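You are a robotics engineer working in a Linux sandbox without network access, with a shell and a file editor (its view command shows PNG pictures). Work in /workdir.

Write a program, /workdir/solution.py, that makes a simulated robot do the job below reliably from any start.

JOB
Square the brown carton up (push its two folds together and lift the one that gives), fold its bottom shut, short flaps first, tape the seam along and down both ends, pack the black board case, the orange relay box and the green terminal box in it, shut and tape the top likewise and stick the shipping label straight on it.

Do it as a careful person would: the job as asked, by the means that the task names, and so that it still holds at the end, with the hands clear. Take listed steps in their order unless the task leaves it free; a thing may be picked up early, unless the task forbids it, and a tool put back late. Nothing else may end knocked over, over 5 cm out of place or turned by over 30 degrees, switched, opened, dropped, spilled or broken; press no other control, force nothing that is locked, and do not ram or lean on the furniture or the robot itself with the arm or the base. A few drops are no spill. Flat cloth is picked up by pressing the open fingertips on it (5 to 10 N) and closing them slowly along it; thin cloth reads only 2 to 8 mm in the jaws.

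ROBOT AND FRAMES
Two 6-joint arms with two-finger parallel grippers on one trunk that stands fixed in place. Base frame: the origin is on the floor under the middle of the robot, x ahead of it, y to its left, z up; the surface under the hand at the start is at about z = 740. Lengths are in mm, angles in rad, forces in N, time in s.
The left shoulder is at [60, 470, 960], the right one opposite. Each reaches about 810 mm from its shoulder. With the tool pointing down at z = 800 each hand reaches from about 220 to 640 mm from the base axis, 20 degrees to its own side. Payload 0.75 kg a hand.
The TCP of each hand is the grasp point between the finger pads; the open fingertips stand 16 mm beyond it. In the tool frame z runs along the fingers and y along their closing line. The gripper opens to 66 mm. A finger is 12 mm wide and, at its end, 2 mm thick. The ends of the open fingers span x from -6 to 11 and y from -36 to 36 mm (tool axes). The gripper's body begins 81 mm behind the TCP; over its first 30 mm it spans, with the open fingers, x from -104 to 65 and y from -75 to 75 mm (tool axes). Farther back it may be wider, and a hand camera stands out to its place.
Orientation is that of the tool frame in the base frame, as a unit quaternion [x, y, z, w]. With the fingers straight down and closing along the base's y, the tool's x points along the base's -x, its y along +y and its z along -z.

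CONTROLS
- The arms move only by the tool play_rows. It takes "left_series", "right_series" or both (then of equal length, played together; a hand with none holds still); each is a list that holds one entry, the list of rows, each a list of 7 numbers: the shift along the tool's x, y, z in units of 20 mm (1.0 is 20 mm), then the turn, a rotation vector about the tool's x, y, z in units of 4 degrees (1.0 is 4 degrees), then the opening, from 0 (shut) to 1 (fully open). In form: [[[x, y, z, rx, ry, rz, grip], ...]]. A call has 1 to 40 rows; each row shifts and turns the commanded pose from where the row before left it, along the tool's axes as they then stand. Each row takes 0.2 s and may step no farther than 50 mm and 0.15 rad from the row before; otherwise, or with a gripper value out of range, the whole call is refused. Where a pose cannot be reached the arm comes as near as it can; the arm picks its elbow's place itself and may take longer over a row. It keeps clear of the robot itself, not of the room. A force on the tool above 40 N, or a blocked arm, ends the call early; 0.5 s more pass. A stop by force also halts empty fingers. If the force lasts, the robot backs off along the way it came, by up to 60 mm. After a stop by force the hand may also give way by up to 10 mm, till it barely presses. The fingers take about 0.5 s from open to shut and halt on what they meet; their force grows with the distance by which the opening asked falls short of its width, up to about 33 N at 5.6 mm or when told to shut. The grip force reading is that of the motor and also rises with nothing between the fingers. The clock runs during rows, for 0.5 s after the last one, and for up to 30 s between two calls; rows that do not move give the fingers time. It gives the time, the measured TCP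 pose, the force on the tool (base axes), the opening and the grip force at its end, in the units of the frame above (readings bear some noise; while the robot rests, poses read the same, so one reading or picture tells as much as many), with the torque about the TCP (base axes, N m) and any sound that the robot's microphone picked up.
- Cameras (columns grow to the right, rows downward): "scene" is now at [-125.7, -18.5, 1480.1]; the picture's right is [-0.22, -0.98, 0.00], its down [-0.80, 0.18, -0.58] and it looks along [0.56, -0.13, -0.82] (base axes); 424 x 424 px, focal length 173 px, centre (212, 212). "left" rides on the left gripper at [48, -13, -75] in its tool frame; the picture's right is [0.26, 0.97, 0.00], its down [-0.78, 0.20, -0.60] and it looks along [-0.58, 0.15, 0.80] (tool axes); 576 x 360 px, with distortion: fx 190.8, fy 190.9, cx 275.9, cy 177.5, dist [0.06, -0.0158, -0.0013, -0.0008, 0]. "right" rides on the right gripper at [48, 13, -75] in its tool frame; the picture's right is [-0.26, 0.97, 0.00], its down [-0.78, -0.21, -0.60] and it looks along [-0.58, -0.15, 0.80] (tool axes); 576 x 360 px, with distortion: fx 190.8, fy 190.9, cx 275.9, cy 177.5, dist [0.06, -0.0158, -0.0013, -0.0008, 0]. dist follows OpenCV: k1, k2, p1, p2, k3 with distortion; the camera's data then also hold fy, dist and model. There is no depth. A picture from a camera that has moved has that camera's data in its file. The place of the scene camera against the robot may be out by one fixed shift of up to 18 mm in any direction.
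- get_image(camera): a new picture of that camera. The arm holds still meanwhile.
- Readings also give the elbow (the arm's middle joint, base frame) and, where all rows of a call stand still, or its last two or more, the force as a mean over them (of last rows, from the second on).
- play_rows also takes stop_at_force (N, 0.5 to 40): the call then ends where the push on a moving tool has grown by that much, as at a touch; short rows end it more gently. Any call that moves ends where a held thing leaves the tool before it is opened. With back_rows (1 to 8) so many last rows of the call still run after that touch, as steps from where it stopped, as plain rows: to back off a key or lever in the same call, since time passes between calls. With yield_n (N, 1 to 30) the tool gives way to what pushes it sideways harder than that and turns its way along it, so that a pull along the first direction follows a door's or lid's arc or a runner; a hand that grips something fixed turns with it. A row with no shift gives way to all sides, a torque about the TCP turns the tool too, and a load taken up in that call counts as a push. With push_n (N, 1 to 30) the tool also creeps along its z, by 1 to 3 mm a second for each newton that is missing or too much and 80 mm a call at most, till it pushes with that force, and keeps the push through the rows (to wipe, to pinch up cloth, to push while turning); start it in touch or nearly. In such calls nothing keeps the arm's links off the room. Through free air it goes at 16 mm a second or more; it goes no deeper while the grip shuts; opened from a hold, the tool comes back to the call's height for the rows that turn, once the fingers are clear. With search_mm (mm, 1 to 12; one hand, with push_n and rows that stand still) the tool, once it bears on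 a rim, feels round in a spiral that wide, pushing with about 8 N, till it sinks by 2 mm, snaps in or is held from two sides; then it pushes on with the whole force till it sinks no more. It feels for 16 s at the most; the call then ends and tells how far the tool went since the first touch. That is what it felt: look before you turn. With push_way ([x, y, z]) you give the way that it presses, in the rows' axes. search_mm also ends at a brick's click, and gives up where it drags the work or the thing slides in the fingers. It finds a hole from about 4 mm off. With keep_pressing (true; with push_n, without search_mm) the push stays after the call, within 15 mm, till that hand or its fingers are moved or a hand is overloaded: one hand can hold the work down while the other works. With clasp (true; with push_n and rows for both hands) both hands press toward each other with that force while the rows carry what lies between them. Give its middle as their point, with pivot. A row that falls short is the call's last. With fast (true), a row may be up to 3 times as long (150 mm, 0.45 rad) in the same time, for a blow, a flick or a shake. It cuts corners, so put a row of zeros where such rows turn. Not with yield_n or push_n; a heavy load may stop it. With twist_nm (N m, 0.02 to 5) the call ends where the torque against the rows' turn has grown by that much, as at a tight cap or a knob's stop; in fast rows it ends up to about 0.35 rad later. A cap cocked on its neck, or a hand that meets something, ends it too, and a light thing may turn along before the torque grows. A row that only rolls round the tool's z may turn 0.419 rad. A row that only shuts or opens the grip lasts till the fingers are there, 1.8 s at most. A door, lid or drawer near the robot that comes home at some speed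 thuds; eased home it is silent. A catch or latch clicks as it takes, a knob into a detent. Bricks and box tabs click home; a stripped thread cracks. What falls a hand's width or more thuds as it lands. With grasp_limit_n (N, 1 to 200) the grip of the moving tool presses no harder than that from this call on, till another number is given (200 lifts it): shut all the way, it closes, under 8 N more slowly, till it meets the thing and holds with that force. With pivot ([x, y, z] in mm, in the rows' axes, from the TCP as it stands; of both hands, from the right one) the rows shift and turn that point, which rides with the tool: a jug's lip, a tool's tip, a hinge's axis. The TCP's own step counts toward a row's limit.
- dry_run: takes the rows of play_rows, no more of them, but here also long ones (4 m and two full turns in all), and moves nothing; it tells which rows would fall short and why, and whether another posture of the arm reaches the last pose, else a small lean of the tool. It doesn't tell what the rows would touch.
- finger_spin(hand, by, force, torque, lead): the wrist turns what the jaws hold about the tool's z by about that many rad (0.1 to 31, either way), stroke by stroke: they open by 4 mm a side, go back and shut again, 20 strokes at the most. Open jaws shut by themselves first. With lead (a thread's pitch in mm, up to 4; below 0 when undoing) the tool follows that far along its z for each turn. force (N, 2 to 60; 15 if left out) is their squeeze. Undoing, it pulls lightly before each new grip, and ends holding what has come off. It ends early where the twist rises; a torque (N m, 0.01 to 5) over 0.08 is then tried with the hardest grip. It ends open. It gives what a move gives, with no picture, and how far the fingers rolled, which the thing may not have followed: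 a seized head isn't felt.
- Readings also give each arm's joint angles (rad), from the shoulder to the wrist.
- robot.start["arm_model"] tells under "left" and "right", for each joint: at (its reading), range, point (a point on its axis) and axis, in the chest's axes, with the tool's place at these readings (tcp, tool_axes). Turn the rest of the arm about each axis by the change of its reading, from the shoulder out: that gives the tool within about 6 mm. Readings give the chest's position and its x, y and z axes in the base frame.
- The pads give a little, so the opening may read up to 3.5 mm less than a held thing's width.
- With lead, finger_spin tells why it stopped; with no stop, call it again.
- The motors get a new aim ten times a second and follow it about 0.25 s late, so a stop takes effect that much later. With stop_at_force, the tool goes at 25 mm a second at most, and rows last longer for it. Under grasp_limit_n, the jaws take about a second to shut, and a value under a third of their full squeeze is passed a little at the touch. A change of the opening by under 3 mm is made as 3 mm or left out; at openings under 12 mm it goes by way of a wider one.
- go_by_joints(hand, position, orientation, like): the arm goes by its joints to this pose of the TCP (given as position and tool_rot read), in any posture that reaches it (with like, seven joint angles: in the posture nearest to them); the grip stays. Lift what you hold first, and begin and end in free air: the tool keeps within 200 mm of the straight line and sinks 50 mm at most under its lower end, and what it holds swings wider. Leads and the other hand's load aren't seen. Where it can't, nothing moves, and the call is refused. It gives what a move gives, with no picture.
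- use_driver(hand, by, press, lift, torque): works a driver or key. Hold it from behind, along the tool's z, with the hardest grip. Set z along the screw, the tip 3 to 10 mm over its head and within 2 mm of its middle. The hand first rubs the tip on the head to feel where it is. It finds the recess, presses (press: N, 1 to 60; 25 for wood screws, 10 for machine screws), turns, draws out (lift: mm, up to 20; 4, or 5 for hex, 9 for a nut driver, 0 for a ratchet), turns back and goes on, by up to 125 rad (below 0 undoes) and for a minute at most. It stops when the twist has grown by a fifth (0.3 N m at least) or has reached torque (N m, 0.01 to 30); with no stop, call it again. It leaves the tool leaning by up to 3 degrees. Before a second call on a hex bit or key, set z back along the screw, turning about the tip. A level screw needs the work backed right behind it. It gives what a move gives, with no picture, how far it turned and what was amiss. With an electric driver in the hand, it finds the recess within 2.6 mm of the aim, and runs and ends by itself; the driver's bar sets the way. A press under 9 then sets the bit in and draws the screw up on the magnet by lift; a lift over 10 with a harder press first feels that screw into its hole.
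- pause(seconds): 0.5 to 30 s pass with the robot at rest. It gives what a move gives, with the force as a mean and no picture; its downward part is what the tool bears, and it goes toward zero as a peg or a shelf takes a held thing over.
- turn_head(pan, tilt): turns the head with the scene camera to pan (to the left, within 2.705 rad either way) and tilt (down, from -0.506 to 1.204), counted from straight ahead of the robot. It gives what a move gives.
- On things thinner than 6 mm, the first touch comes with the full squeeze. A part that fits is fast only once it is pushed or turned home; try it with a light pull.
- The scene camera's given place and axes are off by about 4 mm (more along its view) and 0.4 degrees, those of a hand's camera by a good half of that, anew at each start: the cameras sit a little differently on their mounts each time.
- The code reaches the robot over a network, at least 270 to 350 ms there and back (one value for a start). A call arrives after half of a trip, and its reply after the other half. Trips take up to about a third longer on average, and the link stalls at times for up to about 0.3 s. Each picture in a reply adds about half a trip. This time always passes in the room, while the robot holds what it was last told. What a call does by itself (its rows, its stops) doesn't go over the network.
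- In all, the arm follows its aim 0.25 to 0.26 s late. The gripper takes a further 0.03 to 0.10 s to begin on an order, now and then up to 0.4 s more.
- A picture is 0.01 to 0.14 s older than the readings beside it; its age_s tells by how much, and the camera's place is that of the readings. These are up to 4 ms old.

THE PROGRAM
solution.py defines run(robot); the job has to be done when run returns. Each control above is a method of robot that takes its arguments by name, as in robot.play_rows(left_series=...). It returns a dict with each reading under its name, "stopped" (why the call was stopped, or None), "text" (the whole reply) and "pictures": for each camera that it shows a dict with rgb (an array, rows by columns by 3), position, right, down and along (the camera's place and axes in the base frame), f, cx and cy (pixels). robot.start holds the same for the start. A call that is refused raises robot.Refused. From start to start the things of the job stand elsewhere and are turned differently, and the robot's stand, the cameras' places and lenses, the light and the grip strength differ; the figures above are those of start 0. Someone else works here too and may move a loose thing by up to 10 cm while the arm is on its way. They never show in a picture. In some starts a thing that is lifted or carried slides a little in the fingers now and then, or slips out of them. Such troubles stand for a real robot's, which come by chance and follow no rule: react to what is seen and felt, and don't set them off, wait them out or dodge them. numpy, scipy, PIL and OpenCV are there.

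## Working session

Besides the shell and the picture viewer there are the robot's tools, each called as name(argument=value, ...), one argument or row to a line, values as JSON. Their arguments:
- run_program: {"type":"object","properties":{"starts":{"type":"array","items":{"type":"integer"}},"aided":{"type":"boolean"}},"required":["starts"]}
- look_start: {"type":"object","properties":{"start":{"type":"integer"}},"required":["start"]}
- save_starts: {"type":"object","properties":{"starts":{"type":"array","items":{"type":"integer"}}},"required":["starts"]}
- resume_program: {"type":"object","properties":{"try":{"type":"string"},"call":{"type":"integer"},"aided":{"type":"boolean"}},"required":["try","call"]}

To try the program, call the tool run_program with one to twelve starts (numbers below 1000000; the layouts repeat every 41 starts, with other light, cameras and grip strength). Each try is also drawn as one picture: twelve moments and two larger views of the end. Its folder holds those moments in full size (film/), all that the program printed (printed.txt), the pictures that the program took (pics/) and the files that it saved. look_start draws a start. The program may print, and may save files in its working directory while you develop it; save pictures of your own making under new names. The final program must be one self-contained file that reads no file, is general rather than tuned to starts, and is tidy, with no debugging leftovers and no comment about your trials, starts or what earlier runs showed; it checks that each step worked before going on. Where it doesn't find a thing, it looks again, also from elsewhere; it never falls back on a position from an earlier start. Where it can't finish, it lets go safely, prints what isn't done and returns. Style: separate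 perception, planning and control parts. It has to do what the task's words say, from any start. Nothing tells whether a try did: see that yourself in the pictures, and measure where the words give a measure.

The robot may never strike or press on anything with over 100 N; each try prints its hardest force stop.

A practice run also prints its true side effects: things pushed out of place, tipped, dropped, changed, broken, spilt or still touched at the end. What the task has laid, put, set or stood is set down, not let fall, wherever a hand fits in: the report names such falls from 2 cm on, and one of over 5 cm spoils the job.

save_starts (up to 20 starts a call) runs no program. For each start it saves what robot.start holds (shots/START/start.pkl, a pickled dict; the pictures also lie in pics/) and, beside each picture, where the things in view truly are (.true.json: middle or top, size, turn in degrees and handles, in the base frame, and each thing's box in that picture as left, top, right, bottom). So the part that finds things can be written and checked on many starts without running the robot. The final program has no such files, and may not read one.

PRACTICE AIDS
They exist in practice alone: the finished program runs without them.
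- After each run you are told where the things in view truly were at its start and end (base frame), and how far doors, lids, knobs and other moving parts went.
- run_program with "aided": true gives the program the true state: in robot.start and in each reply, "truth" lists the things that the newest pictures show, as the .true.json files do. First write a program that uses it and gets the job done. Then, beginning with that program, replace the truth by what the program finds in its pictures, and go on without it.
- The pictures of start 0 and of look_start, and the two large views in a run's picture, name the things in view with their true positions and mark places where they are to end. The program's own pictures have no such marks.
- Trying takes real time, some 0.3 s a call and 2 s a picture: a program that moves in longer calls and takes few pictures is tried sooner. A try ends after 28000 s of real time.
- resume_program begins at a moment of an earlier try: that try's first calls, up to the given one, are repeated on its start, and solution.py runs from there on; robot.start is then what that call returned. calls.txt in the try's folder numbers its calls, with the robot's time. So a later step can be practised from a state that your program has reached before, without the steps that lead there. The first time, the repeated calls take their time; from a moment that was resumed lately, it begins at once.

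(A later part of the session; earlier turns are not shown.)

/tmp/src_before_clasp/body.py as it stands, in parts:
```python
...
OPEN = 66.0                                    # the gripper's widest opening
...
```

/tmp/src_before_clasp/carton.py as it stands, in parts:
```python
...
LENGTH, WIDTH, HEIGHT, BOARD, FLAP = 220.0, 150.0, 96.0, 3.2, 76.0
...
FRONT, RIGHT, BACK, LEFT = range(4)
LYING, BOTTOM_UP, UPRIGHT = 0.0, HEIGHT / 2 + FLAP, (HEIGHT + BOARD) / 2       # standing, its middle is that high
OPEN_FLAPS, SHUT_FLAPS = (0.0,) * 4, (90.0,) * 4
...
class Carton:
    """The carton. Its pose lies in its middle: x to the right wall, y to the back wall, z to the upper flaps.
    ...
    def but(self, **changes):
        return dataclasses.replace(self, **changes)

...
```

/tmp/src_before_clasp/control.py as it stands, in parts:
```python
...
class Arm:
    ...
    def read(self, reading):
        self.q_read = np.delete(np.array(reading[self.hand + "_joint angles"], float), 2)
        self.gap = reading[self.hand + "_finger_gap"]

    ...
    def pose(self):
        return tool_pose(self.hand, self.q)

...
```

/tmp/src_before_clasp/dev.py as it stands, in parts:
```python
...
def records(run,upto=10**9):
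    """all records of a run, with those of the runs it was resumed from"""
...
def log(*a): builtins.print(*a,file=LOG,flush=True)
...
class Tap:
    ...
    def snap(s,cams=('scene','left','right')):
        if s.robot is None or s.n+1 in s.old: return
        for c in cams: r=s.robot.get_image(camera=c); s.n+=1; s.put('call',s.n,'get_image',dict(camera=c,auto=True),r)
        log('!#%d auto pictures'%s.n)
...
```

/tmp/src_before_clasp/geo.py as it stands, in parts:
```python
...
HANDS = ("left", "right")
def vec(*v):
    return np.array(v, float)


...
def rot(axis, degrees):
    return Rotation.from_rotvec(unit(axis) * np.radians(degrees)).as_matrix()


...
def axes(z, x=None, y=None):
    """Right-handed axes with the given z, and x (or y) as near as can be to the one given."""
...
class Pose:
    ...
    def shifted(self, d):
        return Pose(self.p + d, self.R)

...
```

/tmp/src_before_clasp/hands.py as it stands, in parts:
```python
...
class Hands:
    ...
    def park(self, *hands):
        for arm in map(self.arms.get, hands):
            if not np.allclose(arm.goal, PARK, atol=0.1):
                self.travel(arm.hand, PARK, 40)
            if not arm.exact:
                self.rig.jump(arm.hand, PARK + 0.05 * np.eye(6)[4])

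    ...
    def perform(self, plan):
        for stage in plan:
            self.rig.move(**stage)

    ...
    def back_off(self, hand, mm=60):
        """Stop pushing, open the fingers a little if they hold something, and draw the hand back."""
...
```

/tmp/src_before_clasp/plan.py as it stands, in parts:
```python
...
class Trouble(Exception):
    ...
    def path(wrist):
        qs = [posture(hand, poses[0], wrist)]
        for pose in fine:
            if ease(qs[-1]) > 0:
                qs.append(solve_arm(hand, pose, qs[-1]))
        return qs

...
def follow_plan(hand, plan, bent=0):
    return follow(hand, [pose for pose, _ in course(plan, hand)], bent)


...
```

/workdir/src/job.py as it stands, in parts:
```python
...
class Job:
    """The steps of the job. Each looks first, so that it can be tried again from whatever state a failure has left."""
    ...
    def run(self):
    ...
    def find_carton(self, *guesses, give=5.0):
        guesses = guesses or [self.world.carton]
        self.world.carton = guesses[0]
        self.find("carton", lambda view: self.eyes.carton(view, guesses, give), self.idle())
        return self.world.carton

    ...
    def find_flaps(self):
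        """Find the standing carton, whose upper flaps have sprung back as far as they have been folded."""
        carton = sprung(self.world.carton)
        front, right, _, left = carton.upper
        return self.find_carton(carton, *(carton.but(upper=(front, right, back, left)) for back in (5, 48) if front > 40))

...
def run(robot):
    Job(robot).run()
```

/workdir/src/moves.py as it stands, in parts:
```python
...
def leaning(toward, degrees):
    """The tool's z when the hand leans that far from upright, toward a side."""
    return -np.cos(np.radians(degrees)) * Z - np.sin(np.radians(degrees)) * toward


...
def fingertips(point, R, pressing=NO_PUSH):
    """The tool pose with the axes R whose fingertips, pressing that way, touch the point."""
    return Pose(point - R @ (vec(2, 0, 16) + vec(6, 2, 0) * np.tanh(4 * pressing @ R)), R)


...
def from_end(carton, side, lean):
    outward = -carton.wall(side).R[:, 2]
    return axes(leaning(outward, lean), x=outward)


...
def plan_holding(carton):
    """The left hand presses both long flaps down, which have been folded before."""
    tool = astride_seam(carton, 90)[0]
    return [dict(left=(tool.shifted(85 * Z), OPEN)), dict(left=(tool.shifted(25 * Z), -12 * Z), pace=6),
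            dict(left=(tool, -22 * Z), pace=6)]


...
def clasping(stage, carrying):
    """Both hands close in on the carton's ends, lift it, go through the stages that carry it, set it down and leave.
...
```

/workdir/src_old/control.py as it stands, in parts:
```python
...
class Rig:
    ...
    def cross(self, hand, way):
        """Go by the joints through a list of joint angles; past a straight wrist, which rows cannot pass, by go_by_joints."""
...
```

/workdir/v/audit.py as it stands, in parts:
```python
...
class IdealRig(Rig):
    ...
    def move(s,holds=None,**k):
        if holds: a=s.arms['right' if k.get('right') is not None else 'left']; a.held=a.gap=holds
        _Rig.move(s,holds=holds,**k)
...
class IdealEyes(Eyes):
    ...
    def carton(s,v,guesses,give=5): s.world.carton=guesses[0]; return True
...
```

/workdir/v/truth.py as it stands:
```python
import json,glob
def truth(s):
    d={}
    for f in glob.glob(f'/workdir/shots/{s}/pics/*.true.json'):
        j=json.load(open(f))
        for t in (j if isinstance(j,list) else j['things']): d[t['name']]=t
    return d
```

View /workdir/runs/070_start0/film.png

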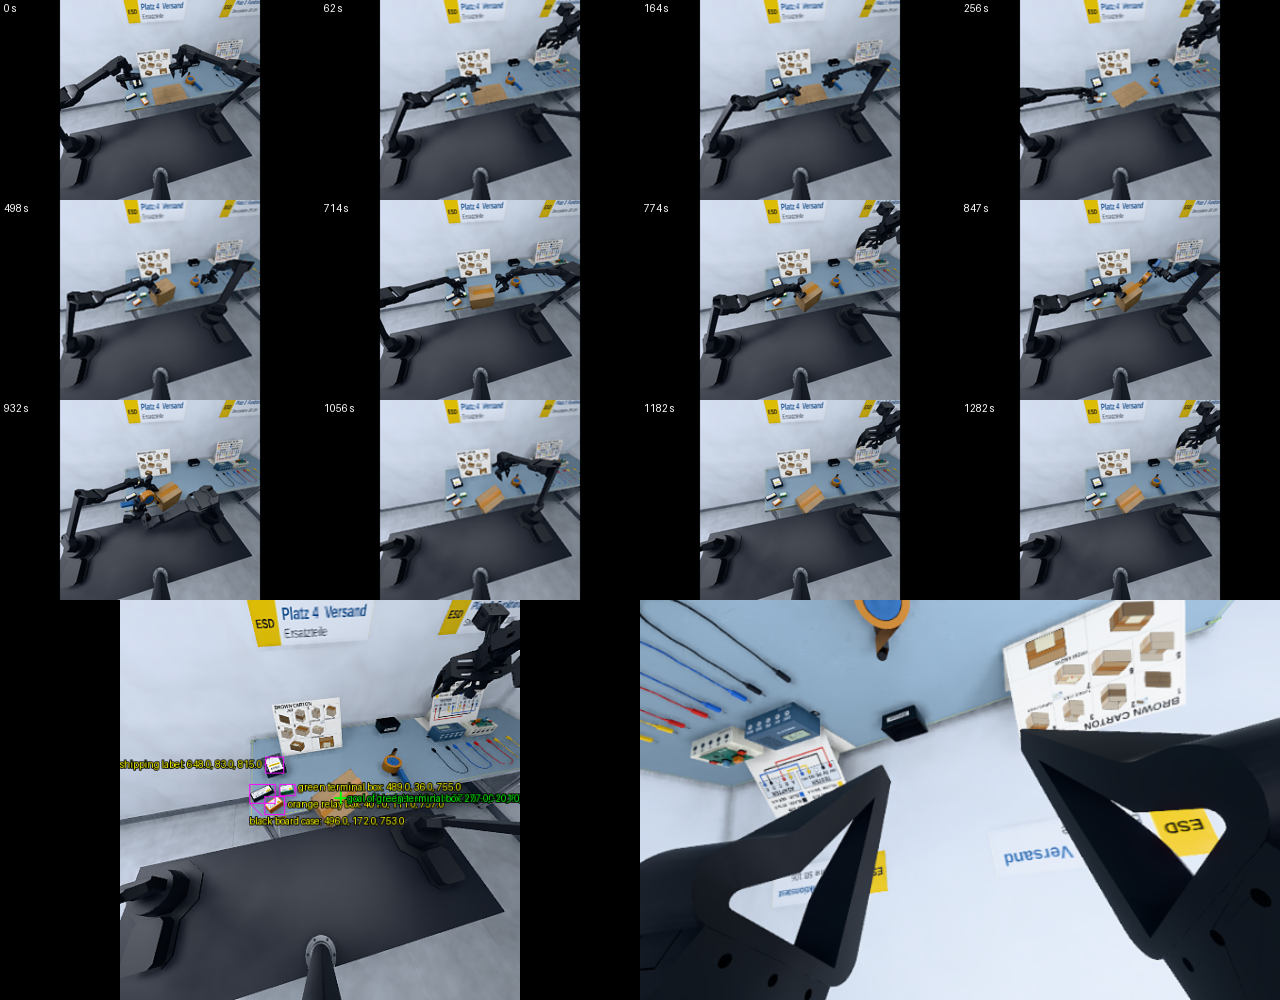

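```bash
cd /workdir && python3 v/show.py 070_start0 3 0.9 263 277 285 300 381 395 z600 @370,-170,830 2>&1 | tail -1; ./lg 70_0 355 396 2>/dev/null | grep -v "auto pic" | cut -c1-190; grep "bench near" runs/068_start0/log.txt
```

```text
[263, 277, 285, 300, 381, 395]
07:18:53
== 070_start0
#355 L(334 -152 928) e(6 -1 -2)1 F(-0 1 24) R(433 -347 1127) e(-1 1 -1)1 F(3 1 -9) g21.6
#356 R(434 -348 1130) e(-0 0 2)0 F(-7 -0 -5) g21.6
#357 R(435 -350 1130) e(1 -1 1)0 F(1 1 -0) g21.6
#358 R(433 -346 1128) e(-1 2 -0)1 F(-2 1 -1) g21.6
!#359 L(333 -152 928) e(6 -1 -2)2 F(0 -0 24) R(436 -349 1116) e(2 -1 -0)3 F(-0 -0 10) g21.6 heard: snap, rip
!#360 L(333 -152 928) e(6 -2 -2)1 F(-2 6 22) R(436 -345 1106) e(-2 9 -3)2 F(1 -2 8) g21.6 heard: rip
!#361 L(334 -152 929) e(7 -2 -1)1 F(-3 5 22) R(420 -319 1105) e(-2 6 -1)2 F(5 -2 5) g21.6 heard: rip
!#362 L(334 -152 929) e(7 -1 -2)1 F(-3 5 23) R(405 -294 1106) e(-2 4 -0)2 F(8 -1 6) g21.6 heard: rip
!#363 L(334 -152 929) e(7 -1 -2)2 F(-3 6 23) R(391 -268 1106) e(-2 1 0)1 F(-3 -9 9) g21.6 heard: rip
#364 L(314 -104 980) e(0 -2 -1)0 |carton (274 -233 855) y-65 t85
#365 scene
*365 carton bu (352 -201 -65) a86 (90 90 90 90) err(8 1 3 -0) a88 f0.81
#366 L(315 -103 980) e(1 -1 -2)0
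#367 L(370 -101 956) e(-5 -2 -3)0
#368 L(377 -100 961) e(2 -0 3)0
#369 L(374 -98 960) e(-1 1 2)1
#370 L(374 -100 958) e(-1 -1 -1)1
#371 L(375 -101 930) e(0 -2 1)1
!#372 L(366 -107 928) e(-8 -8 -1)1 F(3 -4 24) heard: rip
#373 L(366 -108 927) e(-8 -8 -2)1 F(-10 10 22) R(380 -240 1111) e(3 -3 5)2 F(0 -11 9) g21.6 |carton (276 -229 855) y-66 t86
!#374 L(366 -108 928) e(-9 -9 -1)1 F(-10 9 22) R(367 -211 1112) e(3 -3 3)3 F(2 -11 9) g21.6 heard: rip
!#375 L(366 -108 927) e(-9 -9 -1)1 F(-8 7 22) R(353 -180 1111) e(3 0 -0)3 F(2 -11 5) g21.6 heard: rip
#376 L(370 -106 927) e(-5 -7 -2)2 F(0 -2 23) R(260 7 1095) e(34 -75 89)31 F(0 -9 -4) g21.6 |carton (281 -229 860) y-66 t88
#377 L(370 -106 927) e(-5 -7 -2)2 F(1 -1 24) R(225 82 1008) e(-1 -1 2)2 F(1 -11 -1) g21.6
#378 right
#379 scene
#380 left BT=5
*380 gun_grip (2 1 2)(0 1 -0) f0.76
#381 scene
*381 carton bu (350 -199 -64) a86 (90 90 90 90) err(-2 2 2 2) a88 f1.00
#382 L(370 -106 927) e(-5 -7 -1)2 F(-1 -2 24) R(218 82 1005) e(-2 1 -2)1 F(-2 14 -10) g21.6
#383 R(219 81 1006) e(-1 -1 0)1 F(-2 13 -11) g21.6
!#384 L(369 -106 927) e(-6 -6 -1)2 F(-5 4 23) R(229 68 1003) e(2 -1 -1)2 F(-3 17 -8) g21.6 |carton (280 -236 860) y-64 t88 BT=-0 heard: rip
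!#385 L(369 -106 928) e(-5 -6 -1)2 F(-4 2 23) R(230 65 994) e(2 -0 1)2 F(-3 6 2) g21.6 heard: rip
!#386 L(369 -106 927) e(-5 -6 -1)2 F(-3 2 23) R(234 58 986) e(3 -1 -0)2 F(-4 8 0) g21.6 heard: rip
!#387 L(371 -106 928) e(-4 -7 -1)2 F(-1 0 23) R(271 -20 1165) e(-49 101 -19)5 F(1 12 -5) g21.6 heard: snap
#388 L(371 -106 928) e(-4 -7 -1)2 F(-2 -0 23) R(320 -120 1182) e(0 1 -1)1 F(2 11 -4) g21.6
#389 L(387 -44 964) e(-0 -2 1)1 |carton (234 -235 823) y-67 t66
#390 R(516 -595 914) e(-1 2 -1)1 F(-6 6 0) g21.6
#391 R(517 -597 875) e(-0 -0 0)2 F(-6 5 2) g21.6
#392 R(435 -633 766) e(-2 -4 -2)1 g21.6
#393 R(435 -633 767) e(-2 -4 -1)2
#394 R(433 -644 834) e(-2 0 -3)2
#395 scene |gun (494 -629 769) y-5 t0
*395 carton bu (350 -199 -64) a86 (90 90 90 90) err(54 6 9 3) a88 NO f0.37 s0.45 f0.38
#396 L(320 494 1267) e(-4 -2 -1)0
*50 bench near 345 left 230 leaflet (939 -195 802)  
```

View /workdir/v/a.png

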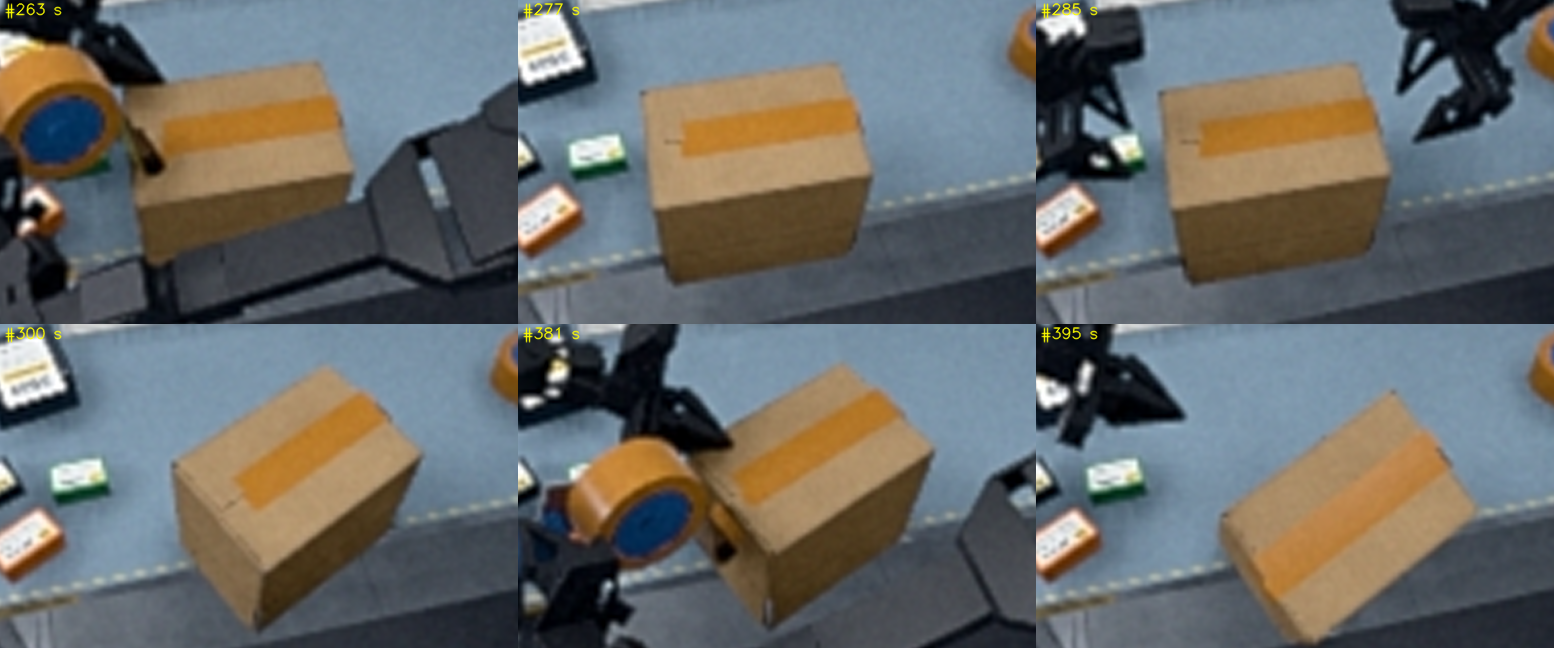

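```bash
cd /workdir && cat > /tmp/t.py <<'E'
import sys,re; sys.path.insert(0,'/workdir/v')
from lib import *
for r in records('070_0'):
    if r[0]=='call' and 289<=r[1]<=297:
        T={t['name']:t for t in r[4].get('truth') or []}
        c=T.get('brown carton'); print(r[1],c and (c['centre'],c['yaw'],c.get('tilt')),[(k[13:],t['now']) for k,t in T.items() if 'now' in t and 'top' in k], r[4].get('heard'))
E
python3 /tmp/t.py; for f in runs/068_*/log.txt; do grep -A400 "^@5" $f | awk '/^@6/{exit} /carton bu/{printf "%s %s %s | ", $4,$5,$6} END{print ""}'; done; grep -h "bench near" runs/068_*/log.txt
```

```text
289 ([284.0, -134.0, 858.0], -92.0, 88) [('left top flap', 1.6), ('back top flap', 1.4), ('front top flap', 1.0)] None
290 ([284.0, -134.0, 858.0], -92.0, 88) [('left top flap', 1.6), ('back top flap', 1.4), ('front top flap', 1.0)] None
291 ([284.0, -133.0, 858.0], -93.0, 88) [('left top flap', 1.2), ('back top flap', 1.2), ('front top flap', 1.0)] None
292 ([284.0, -133.0, 858.0], -92.0, 88) [('left top flap', 1.1), ('back top flap', 1.2), ('front top flap', 1.0)] None
293 ([283.0, -231.0, 860.0], -64.0, 88) [('left top flap', 1.1), ('back top flap', 0.9), ('front top flap', 0.5)] None
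294 ([281.0, -235.0, 860.0], -63.0, 88) [('left top flap', 1.1), ('back top flap', 0.9), ('front top flap', 0.4)] None
295 ([282.0, -236.0, 860.0], -63.0, 88) [('left top flap', 1.1), ('back top flap', 0.9), ('front top flap', 0.4)] None
296 ([274.0, -234.0, 855.0], -64.0, 85) [('left top flap', 1.1), ('back top flap', 0.9), ('front top flap', 0.4)] None
297 ([274.0, -234.0, 855.0], -64.0, 85) [('left top flap', 1.1), ('back top flap', 0.9), ('front top flap', 0.4)] None
(415 -159 -66) | (415 -159 -66) | (415 -159 -65) | (415 -161 -67) | (414 -161 -67) | (361 -139 -93) | (362 -137 -92) | (362 -137 -93) | (362 -133 -93) | (363 -133 -93) | (363 -129 -93) | (363 -129 -94) | 
(382 -179 -64) | (382 -179 -64) | (382 -179 -64) | (382 -179 -64) | (378 -173 -65) | (377 -173 -65) | (377 -174 -65) | 
(380 -175 -65) | (380 -175 -65) | (380 -176 -65) | (380 -176 -65) | (380 -175 -66) | (380 -175 -66) | (379 -176 -66) | 
(394 -182 -68) | (393 -182 -68) | (394 -183 -68) | (395 -183 -68) | (394 -180 -68) | (395 -180 -68) | (393 -181 -68) | 
(374 -180 -63) | (373 -180 -63) | (374 -180 -63) | (373 -180 -63) | (373 -179 -63) | (374 -179 -63) | (373 -179 -63) | 
(378 -162 -67) | (378 -163 -67) | (379 -163 -66) | (379 -164 -66) | (378 -159 -67) | (378 -160 -67) | (376 -161 -67) | 
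(380 -170 -64) | (380 -170 -64) | (381 -171 -64) | (382 -171 -63) | (380 -164 -65) | (375 -163 -67) | (378 -165 -66) | 
(349 -188 -72) | (349 -188 -72) | (349 -188 -72) | (349 -188 -72) | (349 -187 -72) | (349 -187 -72) | (349 -187 -72) | 



(382 -165 -65) | (382 -166 -65) | (383 -166 -65) | (383 -167 -66) | (381 -164 -66) | (379 -164 -65) | (379 -165 -65) | (379 -165 -65) | (380 -164 -66) | (383 -170 -66) | (383 -171 -66) | (383 -171 -66) | (384 -171 -66) | (381 -166 -66) | (380 -166 -65) | (380 -168 -65) | 
*50 bench near 345 left 230 leaflet (939 -195 802)  
*49 bench near 245 left 180 leaflet (799 -205 802)  
*50 bench near 295 left 235 leaflet (819 -240 802)  
*48 bench near 295 left 180 leaflet (859 -360 802)  
*50 bench near 245 left 225 leaflet (789 -335 802)  
*49 bench near 245 left 285 leaflet (819 -225 802)  
*49 bench near 280 left 335 leaflet (884 -235 802)  
*50 bench near 250 left 180 leaflet (729 -350 802)  
*48 bench near 240 left 375 leaflet (819 -190 802)  
*48 bench near 245 left 280 leaflet (824 -215 802)  
*50 bench near 295 left 180 leaflet (879 -315 802)  
*50 bench near 250 left 280 leaflet (774 -210 802)  
```

```bash
cd /workdir && cat > exp/carry.py <<'E'

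def carry_plan(carton, goal, leans, force, height=10, opening=OPEN):
    def stage(shares, lift, push=force, gap=0, **manner):
        for hand, side, lean in zip(HANDS, (LEFT, RIGHT), leans):
            manner[hand] = []
            for held in (carton.but(place=carton.place + share * (goal.place - carton.place)) for share in shares):
                wall = held.wall(side)
                tool = fingertips(wall @ vec(0, height + lift, -BOARD / 2 - gap), from_end(held, side, lean), wall.R[:, 2])
                manner[hand].append((tool, opening, push * wall.R[:, 2]))
        return manner
    return stage

def experiment(job):
    def boom(): raise SystemExit
    def trial():
        job.find_flaps()
        for leans, force, height in (((30, 30), 10, 10), ((30, 30), 18, 0), ((42, 55), 10, 0)):
            log('! trial', leans, force)
            c = job.find_carton(); st = carry_plan(c, c, leans, force, height)
            plan = [st([0], 25, 0, 30), st([0], 0, 0, 15, settle=1.5), st([0], 0, 0, pace=6), st([0], 0), st([0], 10, pace=6), st([0], 25, pace=6)]
            try:
                job.hands.run(plan); job.rig.robot.snap()
                job.hands.perform([st([0], 1, pace=4), st([0], 1, 0), st([0], 25, 0, 30, pace=8)])
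            except Trouble as t: log('!', t)
        raise SystemExit
    job.hold_shut = trial
    Job.run(job)
E
./mk 68_0 5 276 exp=exp/carry.py
```

```text
resume 068_start0 call 276
07:20:46 2780 lines
```

resume_program(
  try="068_start0",
  call=276,
  aided=true,
)

```text
start 0: the program ran to its end; ended at 795 s after 61 calls; force stops 0; side effects: none; picture: runs/071_start0/film.png
truly, at the start (base frame, mm): brown carton middle [450.0, -179.0, 742.0], turned -90.0 degrees; black board case middle [496.0, 172.0, 753.0], turned -68.0 degrees; brown carton inside top [408.0, -179.0, 818.0], turned -90.0 degrees; orange relay box middle [396.0, 31.0, 757.0], turned 24.0 degrees; green terminal box middle [489.0, 36.0, 755.0], turned -88.0 degrees; shipping label middle [648.0, 83.0, 815.0], turned -78.0 degrees; brown carton back bottom flap middle [364.0, -329.0, 751.0], turned to 0.0 degrees (shut 90.0, open 0.0); brown carton back wall middle [450.0, -329.0, 751.0], turned to 178.0 degrees (shut 90.0, open 0.0); brown carton front bottom flap middle [364.0, -179.0, 742.0], turned to 0.0 degrees (shut 90.0, open 0.0); brown carton left bottom flap middle [367.0, -144.0, 748.0], turned to 0.0 degrees (shut 90.0, open 0.0); brown carton left wall middle [450.0, -144.0, 748.0], turned to 2.0 degrees (shut 90.0, open 0.0); brown carton back top flap middle [537.0, -329.0, 751.0], turned to 0.0 degrees (shut 90.0, open 0.0); brown carton front top flap middle [536.0, -179.0, 742.0], turned to 0.0 degrees (shut 90.0, open 0.0); brown carton left top flap middle [532.0, -144.0, 748.0], turned to 0.0 degrees (shut 90.0, open 0.0); label feeder middle [674.0, 88.0, 777.0], turned -78.0 degrees
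truly, at the end (base frame, mm): brown carton middle [283.0, -131.0, 858.0], turned -93.0 degrees; black board case middle [496.0, 172.0, 753.0], turned -68.0 degrees; brown carton inside top [357.0, -135.0, 903.0], turned -93.0 degrees; orange relay box middle [401.0, 111.0, 757.0], turned -60.0 degrees; green terminal box middle [489.0, 36.0, 755.0], turned -88.0 degrees; shipping label middle [648.0, 83.0, 815.0], turned -78.0 degrees; brown carton right wall middle [353.0, -250.0, 861.0], turned to 87.8 degrees (shut 90.0, open 0.0); brown carton left wall middle [365.0, -26.0, 861.0], turned to 87.8 degrees (shut 90.0, open 0.0); brown carton left bottom flap middle [360.0, -65.0, 906.0], turned to 89.7 degrees (shut 90.0, open 0.0); brown carton right bottom flap middle [355.0, -212.0, 905.0], turned to 89.7 degrees (shut 90.0, open 0.0); brown carton right top flap middle [356.0, -250.0, 779.0], turned to -0.1 degrees (shut 90.0, open 0.0); brown carton left top flap middle [368.0, -27.0, 779.0], turned to 0.9 degrees (shut 90.0, open 0.0); brown carton front bottom flap middle [319.0, -133.0, 908.0], turned to 89.9 degrees (shut 90.0, open 0.0); brown carton back bottom flap middle [395.0, -143.0, 911.0], turned to 89.7 degrees (shut 90.0, open 0.0); brown carton back wall middle [435.0, -145.0, 864.0], turned to 92.2 degrees (shut 90.0, open 0.0); brown carton back top flap middle [438.0, -145.0, 778.0], turned to 1.1 degrees (shut 90.0, open 0.0)
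truly, parts that move: brown carton back bottom flap turns from 90 (shut) to 0 (open) degrees: 0 at the start, 0 to 90 on the way, 89.7 at the end; brown carton back wall turns from 90 (shut) to 0 (open) degrees: 178 at the start, 92.2 to 178 on the way, 92.2 at the end; brown carton front bottom flap turns from 90 (shut) to 0 (open) degrees: 0 at the start, 0 to 90 on the way, 89.9 at the end; brown carton left bottom flap turns from 90 (shut) to 0 (open) degrees: 0 at the start, 0 to 89.7 on the way, 89.7 at the end; brown carton left wall turns from 90 (shut) to 0 (open) degrees: 2 at the start, 2 to 87.8 on the way, 87.8 at the end; brown carton back top flap turns from 90 (shut) to 0 (open) degrees: 0 at the start, 0 to 1.4 on the way, 1.1 at the end; brown carton front top flap turns from 90 (shut) to 0 (open) degrees: 0 at the start, 0 to 1 on the way, 1 at the end; brown carton left top flap turns from 90 (shut) to 0 (open) degrees: 0 at the start, 0 to 1.2 on the way, 0.9 at the end
```

```bash
cd /workdir; ./lg 71_0 276 2>/dev/null | cut -c1-190 | tail -62
```

```text
*278 carton bu (361 -137 -92) a87 (49 88 49 88) f0.92 f0.70 f0.92
! trial (30, 30) 10
#279 scene
*279 carton bu (362 -137 -91) a87 (51 88 49 88) f0.91
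#280 L(320 497 1266) e(-4 0 -2)0
#281 L(365 17 912) e(-3 -1 1)0
#282 R(323 -496 1270) e(-1 1 2)0
#283 R(356 -293 911) e(1 -1 0)0
#284 L(369 17 911) e(1 0 -0)0
#285 L(366 3 886) e(-1 1 -0)0 R(356 -278 885) e(-1 -1 -1)0
#286 R(358 -277 886) e(2 0 -0)1
#287 L(367 2 886) e(0 0 -0)0 R(356 -277 886) e(-1 0 0)1
#288 R(355 -276 886) e(-2 1 0)0
#289 L(367 -12 886) e(2 1 0)0 R(358 -262 886) e(1 -0 0)1
#290 L(365 -13 884) e(-0 -0 -2)1 F(-5 15 -0) R(359 -261 886) e(1 1 0)0 F(-6 -10 1)
#291 L(365 -13 895) e(-1 -0 -1)0 F(0 8 -7) R(355 -261 895) e(-2 1 -1)1 F(-0 -7 -6)
#292 L(365 -13 909) e(-1 0 -2)1 F(1 8 -7) R(356 -261 910) e(-2 1 -1)1 F(-0 -8 -7)
!#295 auto pictures
#296 L(366 -14 889) e(0 -1 2)0 F(2 7 4) R(357 -262 886) e(-0 -0 -1)0 F(-1 -10 5) |carton (283 -133 858) y-92 t88 BT=1
#297 L(367 -13 886) e(1 -1 -0)0 R(357 -262 886) e(-1 0 -0)0
#298 L(368 14 912) e(-0 -3 1)0 R(355 -291 912) e(-1 1 1)0
! trial (30, 30) 18
#299 scene
*299 carton bu (361 -138 -91) a86 (53 88 50 88) err(2 1 3 1) a88 f0.90
#300 L(366 16 903) e(-1 -1 2)0
#301 R(356 -293 901) e(2 -1 1)0
#302 L(365 16 900) e(-3 -0 -1)0 R(352 -291 900) e(-2 1 -1)0
#303 L(367 17 901) e(-1 -0 -0)0 R(353 -292 900) e(-2 -0 -1)1
#304 R(357 -291 902) e(2 1 2)0
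#305 L(367 3 876) e(1 1 0)0 R(358 -278 878) e(2 -1 2)1
#306 R(355 -276 875) e(-1 1 -1)0
#307 L(367 1 875) e(1 -1 -1)0
#308 L(365 2 876) e(-1 1 -0)1
#309 L(364 -12 876) e(-1 1 0)0 R(357 -263 875) e(1 -0 -1)1
#310 L(362 -13 875) e(-3 -0 -1)1 F(-8 27 0) R(356 -261 874) e(-1 2 -2)1 F(-7 -18 1)
#311 L(361 -13 883) e(-4 0 -3)1 F(2 15 -7) R(354 -261 883) e(-3 2 -3)0 F(-1 -14 -8)
#312 L(361 -13 898) e(-4 0 -3)1 F(2 15 -7) R(353 -261 898) e(-3 1 -2)0 F(0 -14 -8)
!#315 auto pictures
#316 L(362 -14 877) e(-3 -1 0)1 F(3 15 6) R(355 -262 874) e(-2 1 -3)1 F(-0 -17 4)
#317 L(363 -12 874) e(-2 1 -2)1 R(355 -262 874) e(-2 1 -3)0
#318 L(367 16 902) e(-1 -1 1)1 R(353 -291 900) e(-1 1 -1)0
! trial (42, 55) 10
#319 scene
*319 carton bu (360 -137 -92) a86 (55 88 50 88) err(1 1 3 1) a88 f0.91
#320 L(366 16 902) e(-2 -3 4)1
#321 R(352 -294 895) e(0 2 -0)0
#322 L(366 20 895) e(-2 1 -3)1 R(352 -297 895) e(-0 -1 0)0
#323 L(370 20 899) e(2 1 1)0
#324 L(368 18 899) e(-0 -1 1)0 R(355 -296 896) e(2 -1 1)1
#325 L(366 5 873) e(-0 0 -0)0 R(357 -282 872) e(3 -1 2)1
#326 R(352 -280 868) e(-2 1 -2)0
#327 R(354 -281 870) e(-0 -0 -0)0
#328 L(364 -10 872) e(-1 1 -1)0 R(356 -267 870) e(1 -1 0)0
#329 L(365 -11 872) e(0 0 -1)1 F(-5 16 2) R(357 -266 870) e(2 -0 -0)1 F(-5 -10 3)
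#330 L(364 -11 881) e(-1 0 -2)1 F(1 8 -7) R(355 -266 880) e(-0 0 -0)0 F(-1 -9 -8)
#331 L(363 -10 897) e(-2 0 -2)1 F(0 9 -6) R(355 -266 894) e(-0 -0 -1)0 F(-0 -9 -8)
!#334 auto pictures
#335 L(365 -11 875) e(-1 0 0)0 F(3 8 5) R(356 -266 871) e(1 0 0)1 F(1 -10 4)
#336 L(364 -10 872) e(-2 1 -2)0 R(355 -266 869) e(-0 0 -2)0
#337 L(368 18 899) e(-0 -1 1)0 R(351 -295 895) e(-1 1 -0)1
! exit
@end (#337, 794 s, cpu 8)
```

```bash
cd /workdir && python3 v/show.py 071_start0 3 0.9 293:295 313:315 2>&1 | tail -1; cat > /tmp/t.py <<'E'
import sys,re; sys.path.insert(0,'/workdir/v')
from lib import *
for r in records('071_0'):
    if r[0]=='call' and (288<=r[1]<=297 or 308<=r[1]<=316):
        T={t['name']:t for t in r[4].get('truth') or []}
        c=T.get('brown carton'); print(r[1],c and (c['centre'],c['yaw'],c.get('tilt')),len(T), r[4].get('heard'))
E
python3 /tmp/t.py
```

```text
[293, 294, 295, 313, 314, 315]
288 ([284.0, -134.0, 858.0], -92.0, 88) 15 None
289 ([284.0, -133.0, 858.0], -92.0, 88) 15 None
290 ([284.0, -132.0, 858.0], -92.0, 88) 15 None
291 ([284.0, -132.0, 858.0], -92.0, 88) 15 None
292 ([284.0, -132.0, 858.0], -92.0, 88) 15 None
293 ([284.0, -132.0, 858.0], -92.0, 88) 13 None
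294 ([284.0, -132.0, 858.0], -92.0, 88) 15 None
295 ([284.0, -132.0, 858.0], -92.0, 88) 16 None
296 ([283.0, -133.0, 858.0], -92.0, 88) 16 None
297 ([283.0, -133.0, 858.0], -92.0, 88) 16 None
308 ([283.0, -133.0, 858.0], -92.0, 88) 16 None
309 ([283.0, -133.0, 858.0], -92.0, 88) 16 None
310 ([284.0, -132.0, 858.0], -92.0, 88) 16 None
311 ([284.0, -132.0, 858.0], -93.0, 88) 16 None
312 ([284.0, -132.0, 858.0], -93.0, 88) 16 None
313 ([284.0, -132.0, 858.0], -93.0, 88) 16 None
314 ([283.0, -132.0, 858.0], -93.0, 88) 16 None
315 ([283.0, -132.0, 858.0], -93.0, 88) 16 None
316 ([283.0, -133.0, 858.0], -92.0, 88) 16 None
```

View /workdir/v/a.png

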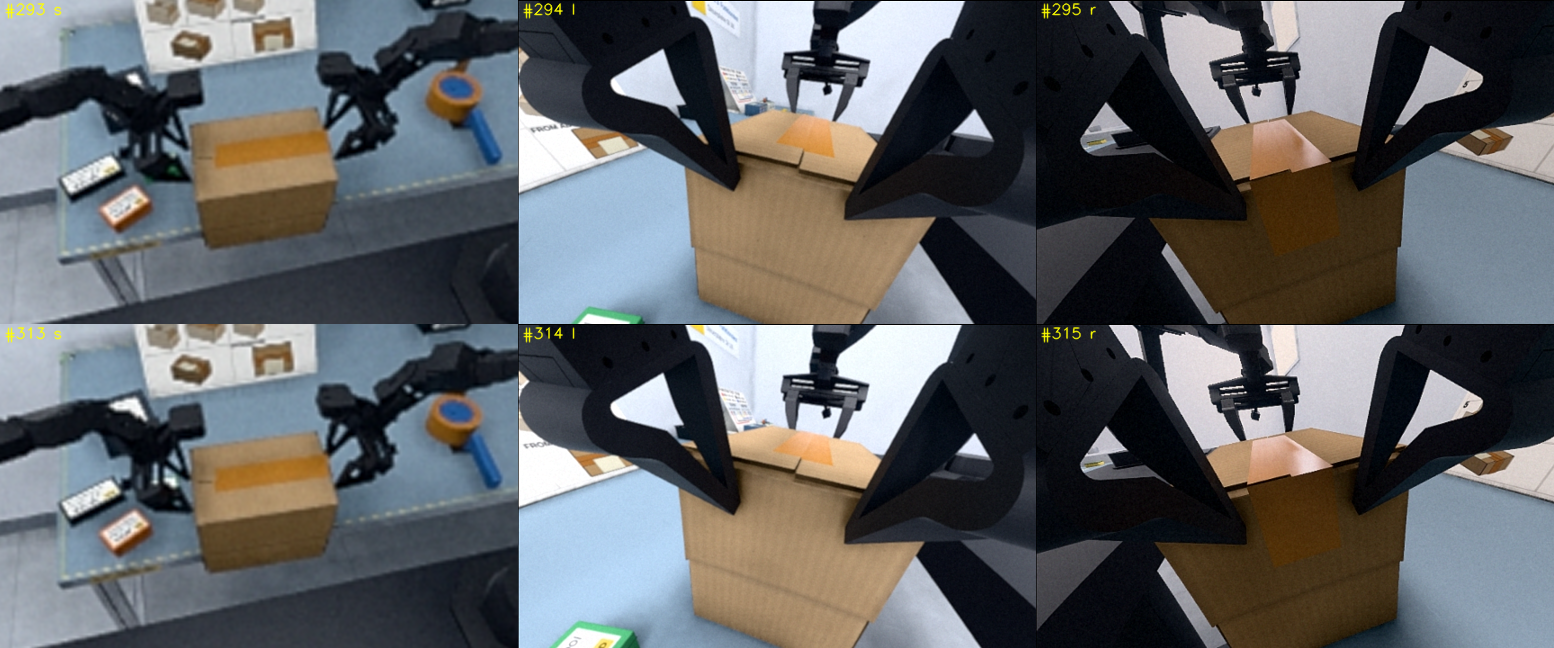

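```bash
cd /workdir && cat > exp/carry.py <<'E'

def carry_plan(carton, goal, kind, leans, force=10, height=0):
    def stage(shares, lift, push=force, gap=0, **manner):
        for hand, side, lean in zip(HANDS, (LEFT, RIGHT), leans):
            manner[hand] = []
            for held in (carton.but(place=carton.place + share * (goal.place - carton.place)) for share in shares):
                wall = held.wall(side); out = -wall.R[:, 2]
                R = axes(leaning(out, lean), x={'out': out, 'in': -out, 'back': held.pose.R[:, 1], 'front': -held.pose.R[:, 1]}[kind])
                tool = fingertips(wall @ vec(0, height + lift, -BOARD / 2 - gap), R, wall.R[:, 2])
                manner[hand].append((tool, OPEN * (kind in ('in', 'out')), push * wall.R[:, 2]))
        return manner
    return stage

TRIALS = (('in', (30, 35)), ('front', (30, 35)), ('out', (78, 76)))
def experiment(job):
    def trial():
        job.find_flaps()
        for kind, leans in TRIALS:
            log('! trial', kind, leans)
            c = job.find_carton(); st = carry_plan(c, c, kind, leans)
            plan = [st([0], 25, 0, 30), st([0], 0, 0, 15, settle=1.5), st([0], 0, 0, pace=6), st([0], 0), st([0], 10, pace=6), st([0], 22, pace=6)]
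            try:
                job.hands.run(plan)
                job.hands.perform([st([0], 1, pace=4), st([0], 1, 0), st([0], 25, 0, 30, pace=8)])
                job.hands.park(*HANDS)
            except Trouble as t: log('!', t)
        raise SystemExit
    job.hold_shut = trial
    Job.run(job)
E
cat > /tmp/t.py <<'E'
import sys,re; sys.path.insert(0,'/workdir/v')
from lib import *
exec(open('/workdir/exp/carry.py').read())
W=vec(385,-170,-65)
for kind,leans in (('in',(30,35)),('in',(45,50)),('front',(30,35)),('back',(30,35)),('front',(45,50)),('out',(78,76))):
 for st in (BOTTOM_UP,UPRIGHT):
  for d in ((-25,35),(30,-40)):
    o=''
    for yaw in (-105,-92,-80,-65,-50,-40):
        C=Carton(vec(W[0]+d[0],W[1]+d[1],yaw),st,90); pl=clasping(carry_plan(C,C.but(place=W),kind,leans),[np.linspace(.2,1,5)]); o+=' | %5.2f %5.2f'%(follow_plan('left',pl)[1],follow_plan('right',pl)[1])
    print(kind,leans,int(st),'%10s'%(d,),o)
E
python3 /tmp/t.py; ./mk 68_0 5 276 exp=exp/carry.py
```

```text
in (30, 35) 124  (-25, 35)  | -0.01  0.46 | -0.01  0.67 | -0.01  0.70 | -0.02  0.70 | -0.04  0.62 | -0.02  0.49
in (30, 35) 124  (30, -40)  | -1.00  0.66 | -0.01  0.70 | -0.01  0.70 | -0.00  0.68 | -0.01  0.49 | -0.03  0.31
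in (30, 35) 49  (-25, 35)  |  0.00  0.37 |  0.00  0.53 |  0.00  0.61 | -0.00  0.61 | -0.03  0.48 | -0.14  0.36
in (30, 35) 49  (30, -40)  | -0.01  0.52 |  0.00  0.61 |  0.00  0.61 |  0.00  0.54 | -0.04  0.37 | -0.01  0.23
in (45, 50) 124  (-25, 35)  |  0.06  0.43 |  0.06  0.59 |  0.06  0.59 | -0.01  0.59 | -0.28  0.50 | -0.28  0.35
in (45, 50) 124  (30, -40)  |  0.06  0.59 |  0.06  0.59 |  0.06  0.59 |  0.06  0.56 | -0.00  0.34 | -0.28  0.07
in (45, 50) 49  (-25, 35)  | -0.06  0.43 | -0.06  0.49 | -0.00  0.49 | -0.01  0.49 | -0.01  0.35 | -0.04  0.21
in (45, 50) 49  (30, -40)  | -0.02  0.49 | -0.06  0.49 | -0.06  0.49 | -0.01  0.41 | -0.06  0.21 | -0.03 -0.02
front (30, 35) 124  (-25, 35)  |  0.49  0.47 |  0.52  0.67 |  0.51  0.70 |  0.40  0.70 |  0.47  0.63 |  0.52  0.49
front (30, 35) 124  (30, -40)  | -1.00  0.66 |  0.21  0.70 |  0.36  0.70 |  0.43  0.69 |  0.40  0.50 |  0.33  0.33
front (30, 35) 49  (-25, 35)  |  0.34  0.37 |  0.34  0.53 |  0.34  0.62 |  0.21  0.62 |  0.30  0.49 |  0.34  0.37
front (30, 35) 49  (30, -40)  | -1.00  0.52 |  0.13  0.62 |  0.26  0.62 |  0.32  0.55 |  0.30  0.38 |  0.23  0.24
back (30, 35) 124  (-25, 35)  |  0.21  0.34 |  0.45  0.15 |  0.50  0.27 |  0.40  0.36 |  0.48  0.36 |  0.52  0.36
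back (30, 35) 124  (30, -40)  | -1.00  0.16 |  0.23  0.28 |  0.37  0.36 |  0.43  0.36 |  0.40  0.36 |  0.32  0.34
back (30, 35) 49  (-25, 35)  |  0.10  0.36 |  0.31  0.47 |  0.33  0.47 |  0.21  0.47 |  0.31  0.47 |  0.34  0.38
back (30, 35) 49  (30, -40)  | -0.04  0.47 |  0.15  0.47 |  0.27  0.47 |  0.32  0.47 |  0.29  0.39 |  0.22  0.26
front (45, 50) 124  (-25, 35)  |  0.08  0.45 |  0.08  0.59 |  0.08  0.59 | -0.03  0.59 |  0.04  0.51 | -0.01  0.35
front (45, 50) 124  (30, -40)  |  0.04  0.59 |  0.08  0.59 |  0.08  0.59 |  0.08  0.57 |  0.08  0.35 |  0.08  0.09
front (45, 50) 49  (-25, 35)  | -0.01  0.45 | -0.04  0.50 | -0.04  0.50 | -0.03  0.50 | -0.02  0.36 | -0.02  0.22
front (45, 50) 49  (30, -40)  | -0.05  0.50 | -0.04  0.50 | -0.04  0.50 | -0.00  0.42 | -0.04  0.22 | -0.02  0.00
out (78, 76) 124  (-25, 35)  |  0.37  0.04 |  0.51  0.25 |  0.55  0.37 |  0.55  0.37 |  0.55  0.28 |  0.55  0.09
out (78, 76) 124  (30, -40)  |  0.08  0.22 |  0.30  0.37 |  0.41  0.37 |  0.46  0.34 |  0.43  0.07 |  0.37 -1.00
out (78, 76) 49  (-25, 35)  |  0.19  0.08 |  0.30  0.08 |  0.35  0.25 |  0.35  0.25 |  0.35  0.10 |  0.33 -0.08
out (78, 76) 49  (30, -40)  | -0.08  0.08 |  0.12  0.23 |  0.22  0.25 |  0.26  0.16 |  0.24 -0.09 |  0.18 -1.00
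resume 068_start0 call 276
07:25:01 2782 lines
```

resume_program(
  try="068_start0",
  call=276,
  aided=true,
)

```text
start 0: the program ran to its end; ended at 832 s after 55 calls; force stops 0; side effects: none; picture: runs/072_start0/film.png
truly, at the start (base frame, mm): brown carton middle [450.0, -179.0, 742.0], turned -90.0 degrees; black board case middle [496.0, 172.0, 753.0], turned -68.0 degrees; brown carton inside top [408.0, -179.0, 818.0], turned -90.0 degrees; orange relay box middle [396.0, 31.0, 757.0], turned 24.0 degrees; green terminal box middle [489.0, 36.0, 755.0], turned -88.0 degrees; shipping label middle [648.0, 83.0, 815.0], turned -78.0 degrees; brown carton back bottom flap middle [364.0, -329.0, 751.0], turned to 0.0 degrees (shut 90.0, open 0.0); brown carton back wall middle [450.0, -329.0, 751.0], turned to 178.0 degrees (shut 90.0, open 0.0); brown carton front bottom flap middle [364.0, -179.0, 742.0], turned to 0.0 degrees (shut 90.0, open 0.0); brown carton left bottom flap middle [367.0, -144.0, 748.0], turned to 0.0 degrees (shut 90.0, open 0.0); brown carton left wall middle [450.0, -144.0, 748.0], turned to 2.0 degrees (shut 90.0, open 0.0); brown carton back top flap middle [537.0, -329.0, 751.0], turned to 0.0 degrees (shut 90.0, open 0.0); brown carton front top flap middle [536.0, -179.0, 742.0], turned to 0.0 degrees (shut 90.0, open 0.0); brown carton left top flap middle [532.0, -144.0, 748.0], turned to 0.0 degrees (shut 90.0, open 0.0); label feeder middle [674.0, 88.0, 777.0], turned -78.0 degrees
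truly, at the end (base frame, mm): brown carton middle [285.0, -130.0, 858.0], turned -93.0 degrees; black board case middle [496.0, 172.0, 753.0], turned -68.0 degrees; brown carton inside top [360.0, -134.0, 903.0], turned -93.0 degrees; orange relay box middle [401.0, 111.0, 757.0], turned -60.0 degrees; green terminal box middle [489.0, 36.0, 755.0], turned -88.0 degrees; shipping label middle [648.0, 83.0, 815.0], turned -78.0 degrees
truly, parts that move: brown carton back bottom flap turns from 90 (shut) to 0 (open) degrees: 0 at the start, 0 to 90 on the way, 89.7 at the end; brown carton back wall turns from 90 (shut) to 0 (open) degrees: 178 at the start, 92.2 to 178 on the way, 92.2 at the end; brown carton front bottom flap turns from 90 (shut) to 0 (open) degrees: 0 at the start, 0 to 90 on the way, 89.9 at the end; brown carton left bottom flap turns from 90 (shut) to 0 (open) degrees: 0 at the start, 0 to 89.7 on the way, 89.7 at the end; brown carton left wall turns from 90 (shut) to 0 (open) degrees: 2 at the start, 2 to 87.8 on the way, 87.8 at the end; brown carton back top flap turns from 90 (shut) to 0 (open) degrees: 0 at the start, 0 to 1.4 on the way, 1.1 at the end; brown carton front top flap turns from 90 (shut) to 0 (open) degrees: 0 at the start, 0 to 1 on the way, 1 at the end; brown carton left top flap turns from 90 (shut) to 0 (open) degrees: 0 at the start, 0 to 0 on the way, 0 at the end
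```

```bash
cd /workdir; ./lg 72_0 276 2>/dev/null | cut -c1-190 | grep -E "F\(|!|carton"
```

```text
*277 carton bu (362 -138 -92) a87 (49 88 48 88) f0.92 f0.70 f0.92
*278 carton bu (361 -137 -92) a87 (49 88 49 88) f0.92 f0.70 f0.92
! trial in (30, 35)
*279 carton bu (362 -137 -91) a87 (51 88 49 88) f0.91
#288 L(366 -7 872) e(0 2 -2)0 R(360 -268 873) e(2 -2 1)1 |carton (284 -131 858) y-93 t88
#289 L(366 -7 872) e(1 2 -2)1 F(-6 19 1) R(359 -267 873) e(2 -1 1)0 F(-7 -13 2)
#290 L(367 -7 880) e(1 2 -3)1 F(2 10 -8) R(356 -267 882) e(-1 -0 -1)0 F(-1 -10 -7)
#291 L(368 -7 893) e(2 3 -2)1 F(2 7 -6) R(357 -267 895) e(-0 -0 0)0 F(-1 -9 -6)
#292 L(367 -8 874) e(1 2 -1)1 F(3 8 5) R(358 -267 875) e(1 -1 1)1 F(1 -11 5)
! trial front (30, 35)
*297 carton bu (361 -136 -91) a86 (53 88 50 88) f0.92
#307 L(368 -13 877) e(-0 0 -0)1 F(-2 12 2) R(358 -260 875) e(-1 0 -1)0 F(-5 -11 1)
#308 L(365 -14 884) e(-4 -0 -3)1 F(1 7 -8) R(358 -261 884) e(-1 -0 -2)1 F(1 -8 -7) |carton (282 -133 866) y-91 t88
#309 L(364 -14 897) e(-4 -0 -2)1 F(1 8 -8) R(357 -260 897) e(-2 1 -1)0 F(1 -8 -9) |carton (281 -132 878) y-91 t88
#310 L(366 -15 878) e(-2 -1 -0)1 F(2 8 4) R(358 -261 875) e(-1 -1 -2)1 F(-1 -10 4) |carton (283 -133 858) y-92 t87
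! trial out (78, 76)
*315 carton bu (361 -136 -91) a86 (55 88 50 88) f0.92
#324 L(368 -7 866) e(3 0 0)1 F(-5 16 4) R(358 -266 865) e(1 -1 -1)0 F(-3 -12 4) |carton (286 -131 858) y-93 t88
#325 L(367 -6 873) e(2 1 -2)1 F(9 2 -10) R(356 -266 874) e(-0 -0 -1)1 F(6 -10 -9) |carton (285 -131 867) y-93 t87
#326 L(367 -6 886) e(2 1 -1)1 F(10 2 -9) R(356 -266 886) e(-1 -1 -1)1 F(4 -10 -8) |carton (284 -130 879) y-93 t88
#327 L(367 -6 866) e(2 1 -0)1 F(-6 17 5) R(356 -265 865) e(-1 0 -2)1 F(-7 -11 5) |carton (284 -130 858) y-93 t88
! exit
```

```bash
cd /workdir && cat > exp/fric.py <<'E'

def steady(carton, kind, lean, heading=-40, spot=(-75, 58)):
    toward = carton.pose.R @ rot(Z, heading) @ -X
    R = axes(leaning(toward, lean), x={'down': -Z, 'side': np.cross(Z, toward), 'other': -np.cross(Z, toward)}[kind])
    tool = fingertips(carton.top @ vec(*spot, 0), R, -Z)
    return [dict(left=(tool.shifted(30 * Z), 0)), dict(left=tool, pace=6), dict(left=-21 * Z)]

def experiment(job):
    def trial():
        job.find_flaps()
        for kind, lean in (('down', 60), ('astride', 45), ('down', 45), ('down', 32), ('side', 45), ('other', 45)):
            log('! trial', kind, lean)
            c = job.find_carton(job.world.carton.but(upper=SHUT_FLAPS))
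            try:
                job.hands.run(plan_holding(c) if kind == 'astride' else steady(c, kind, lean))
                t = job.left.target
                job.rig.move(left=t.shifted(-14 * Y), pace=4); job.rig.move(left=t, pace=4)
                job.hands.back_off('left')
            except Trouble as t: log('!', t)
        raise SystemExit
    job.hold_shut = trial
    Job.run(job)
E
./mk 68_0 5 276 exp=exp/fric.py
```

```text
resume 068_start0 call 276
07:29:10 2775 lines
```

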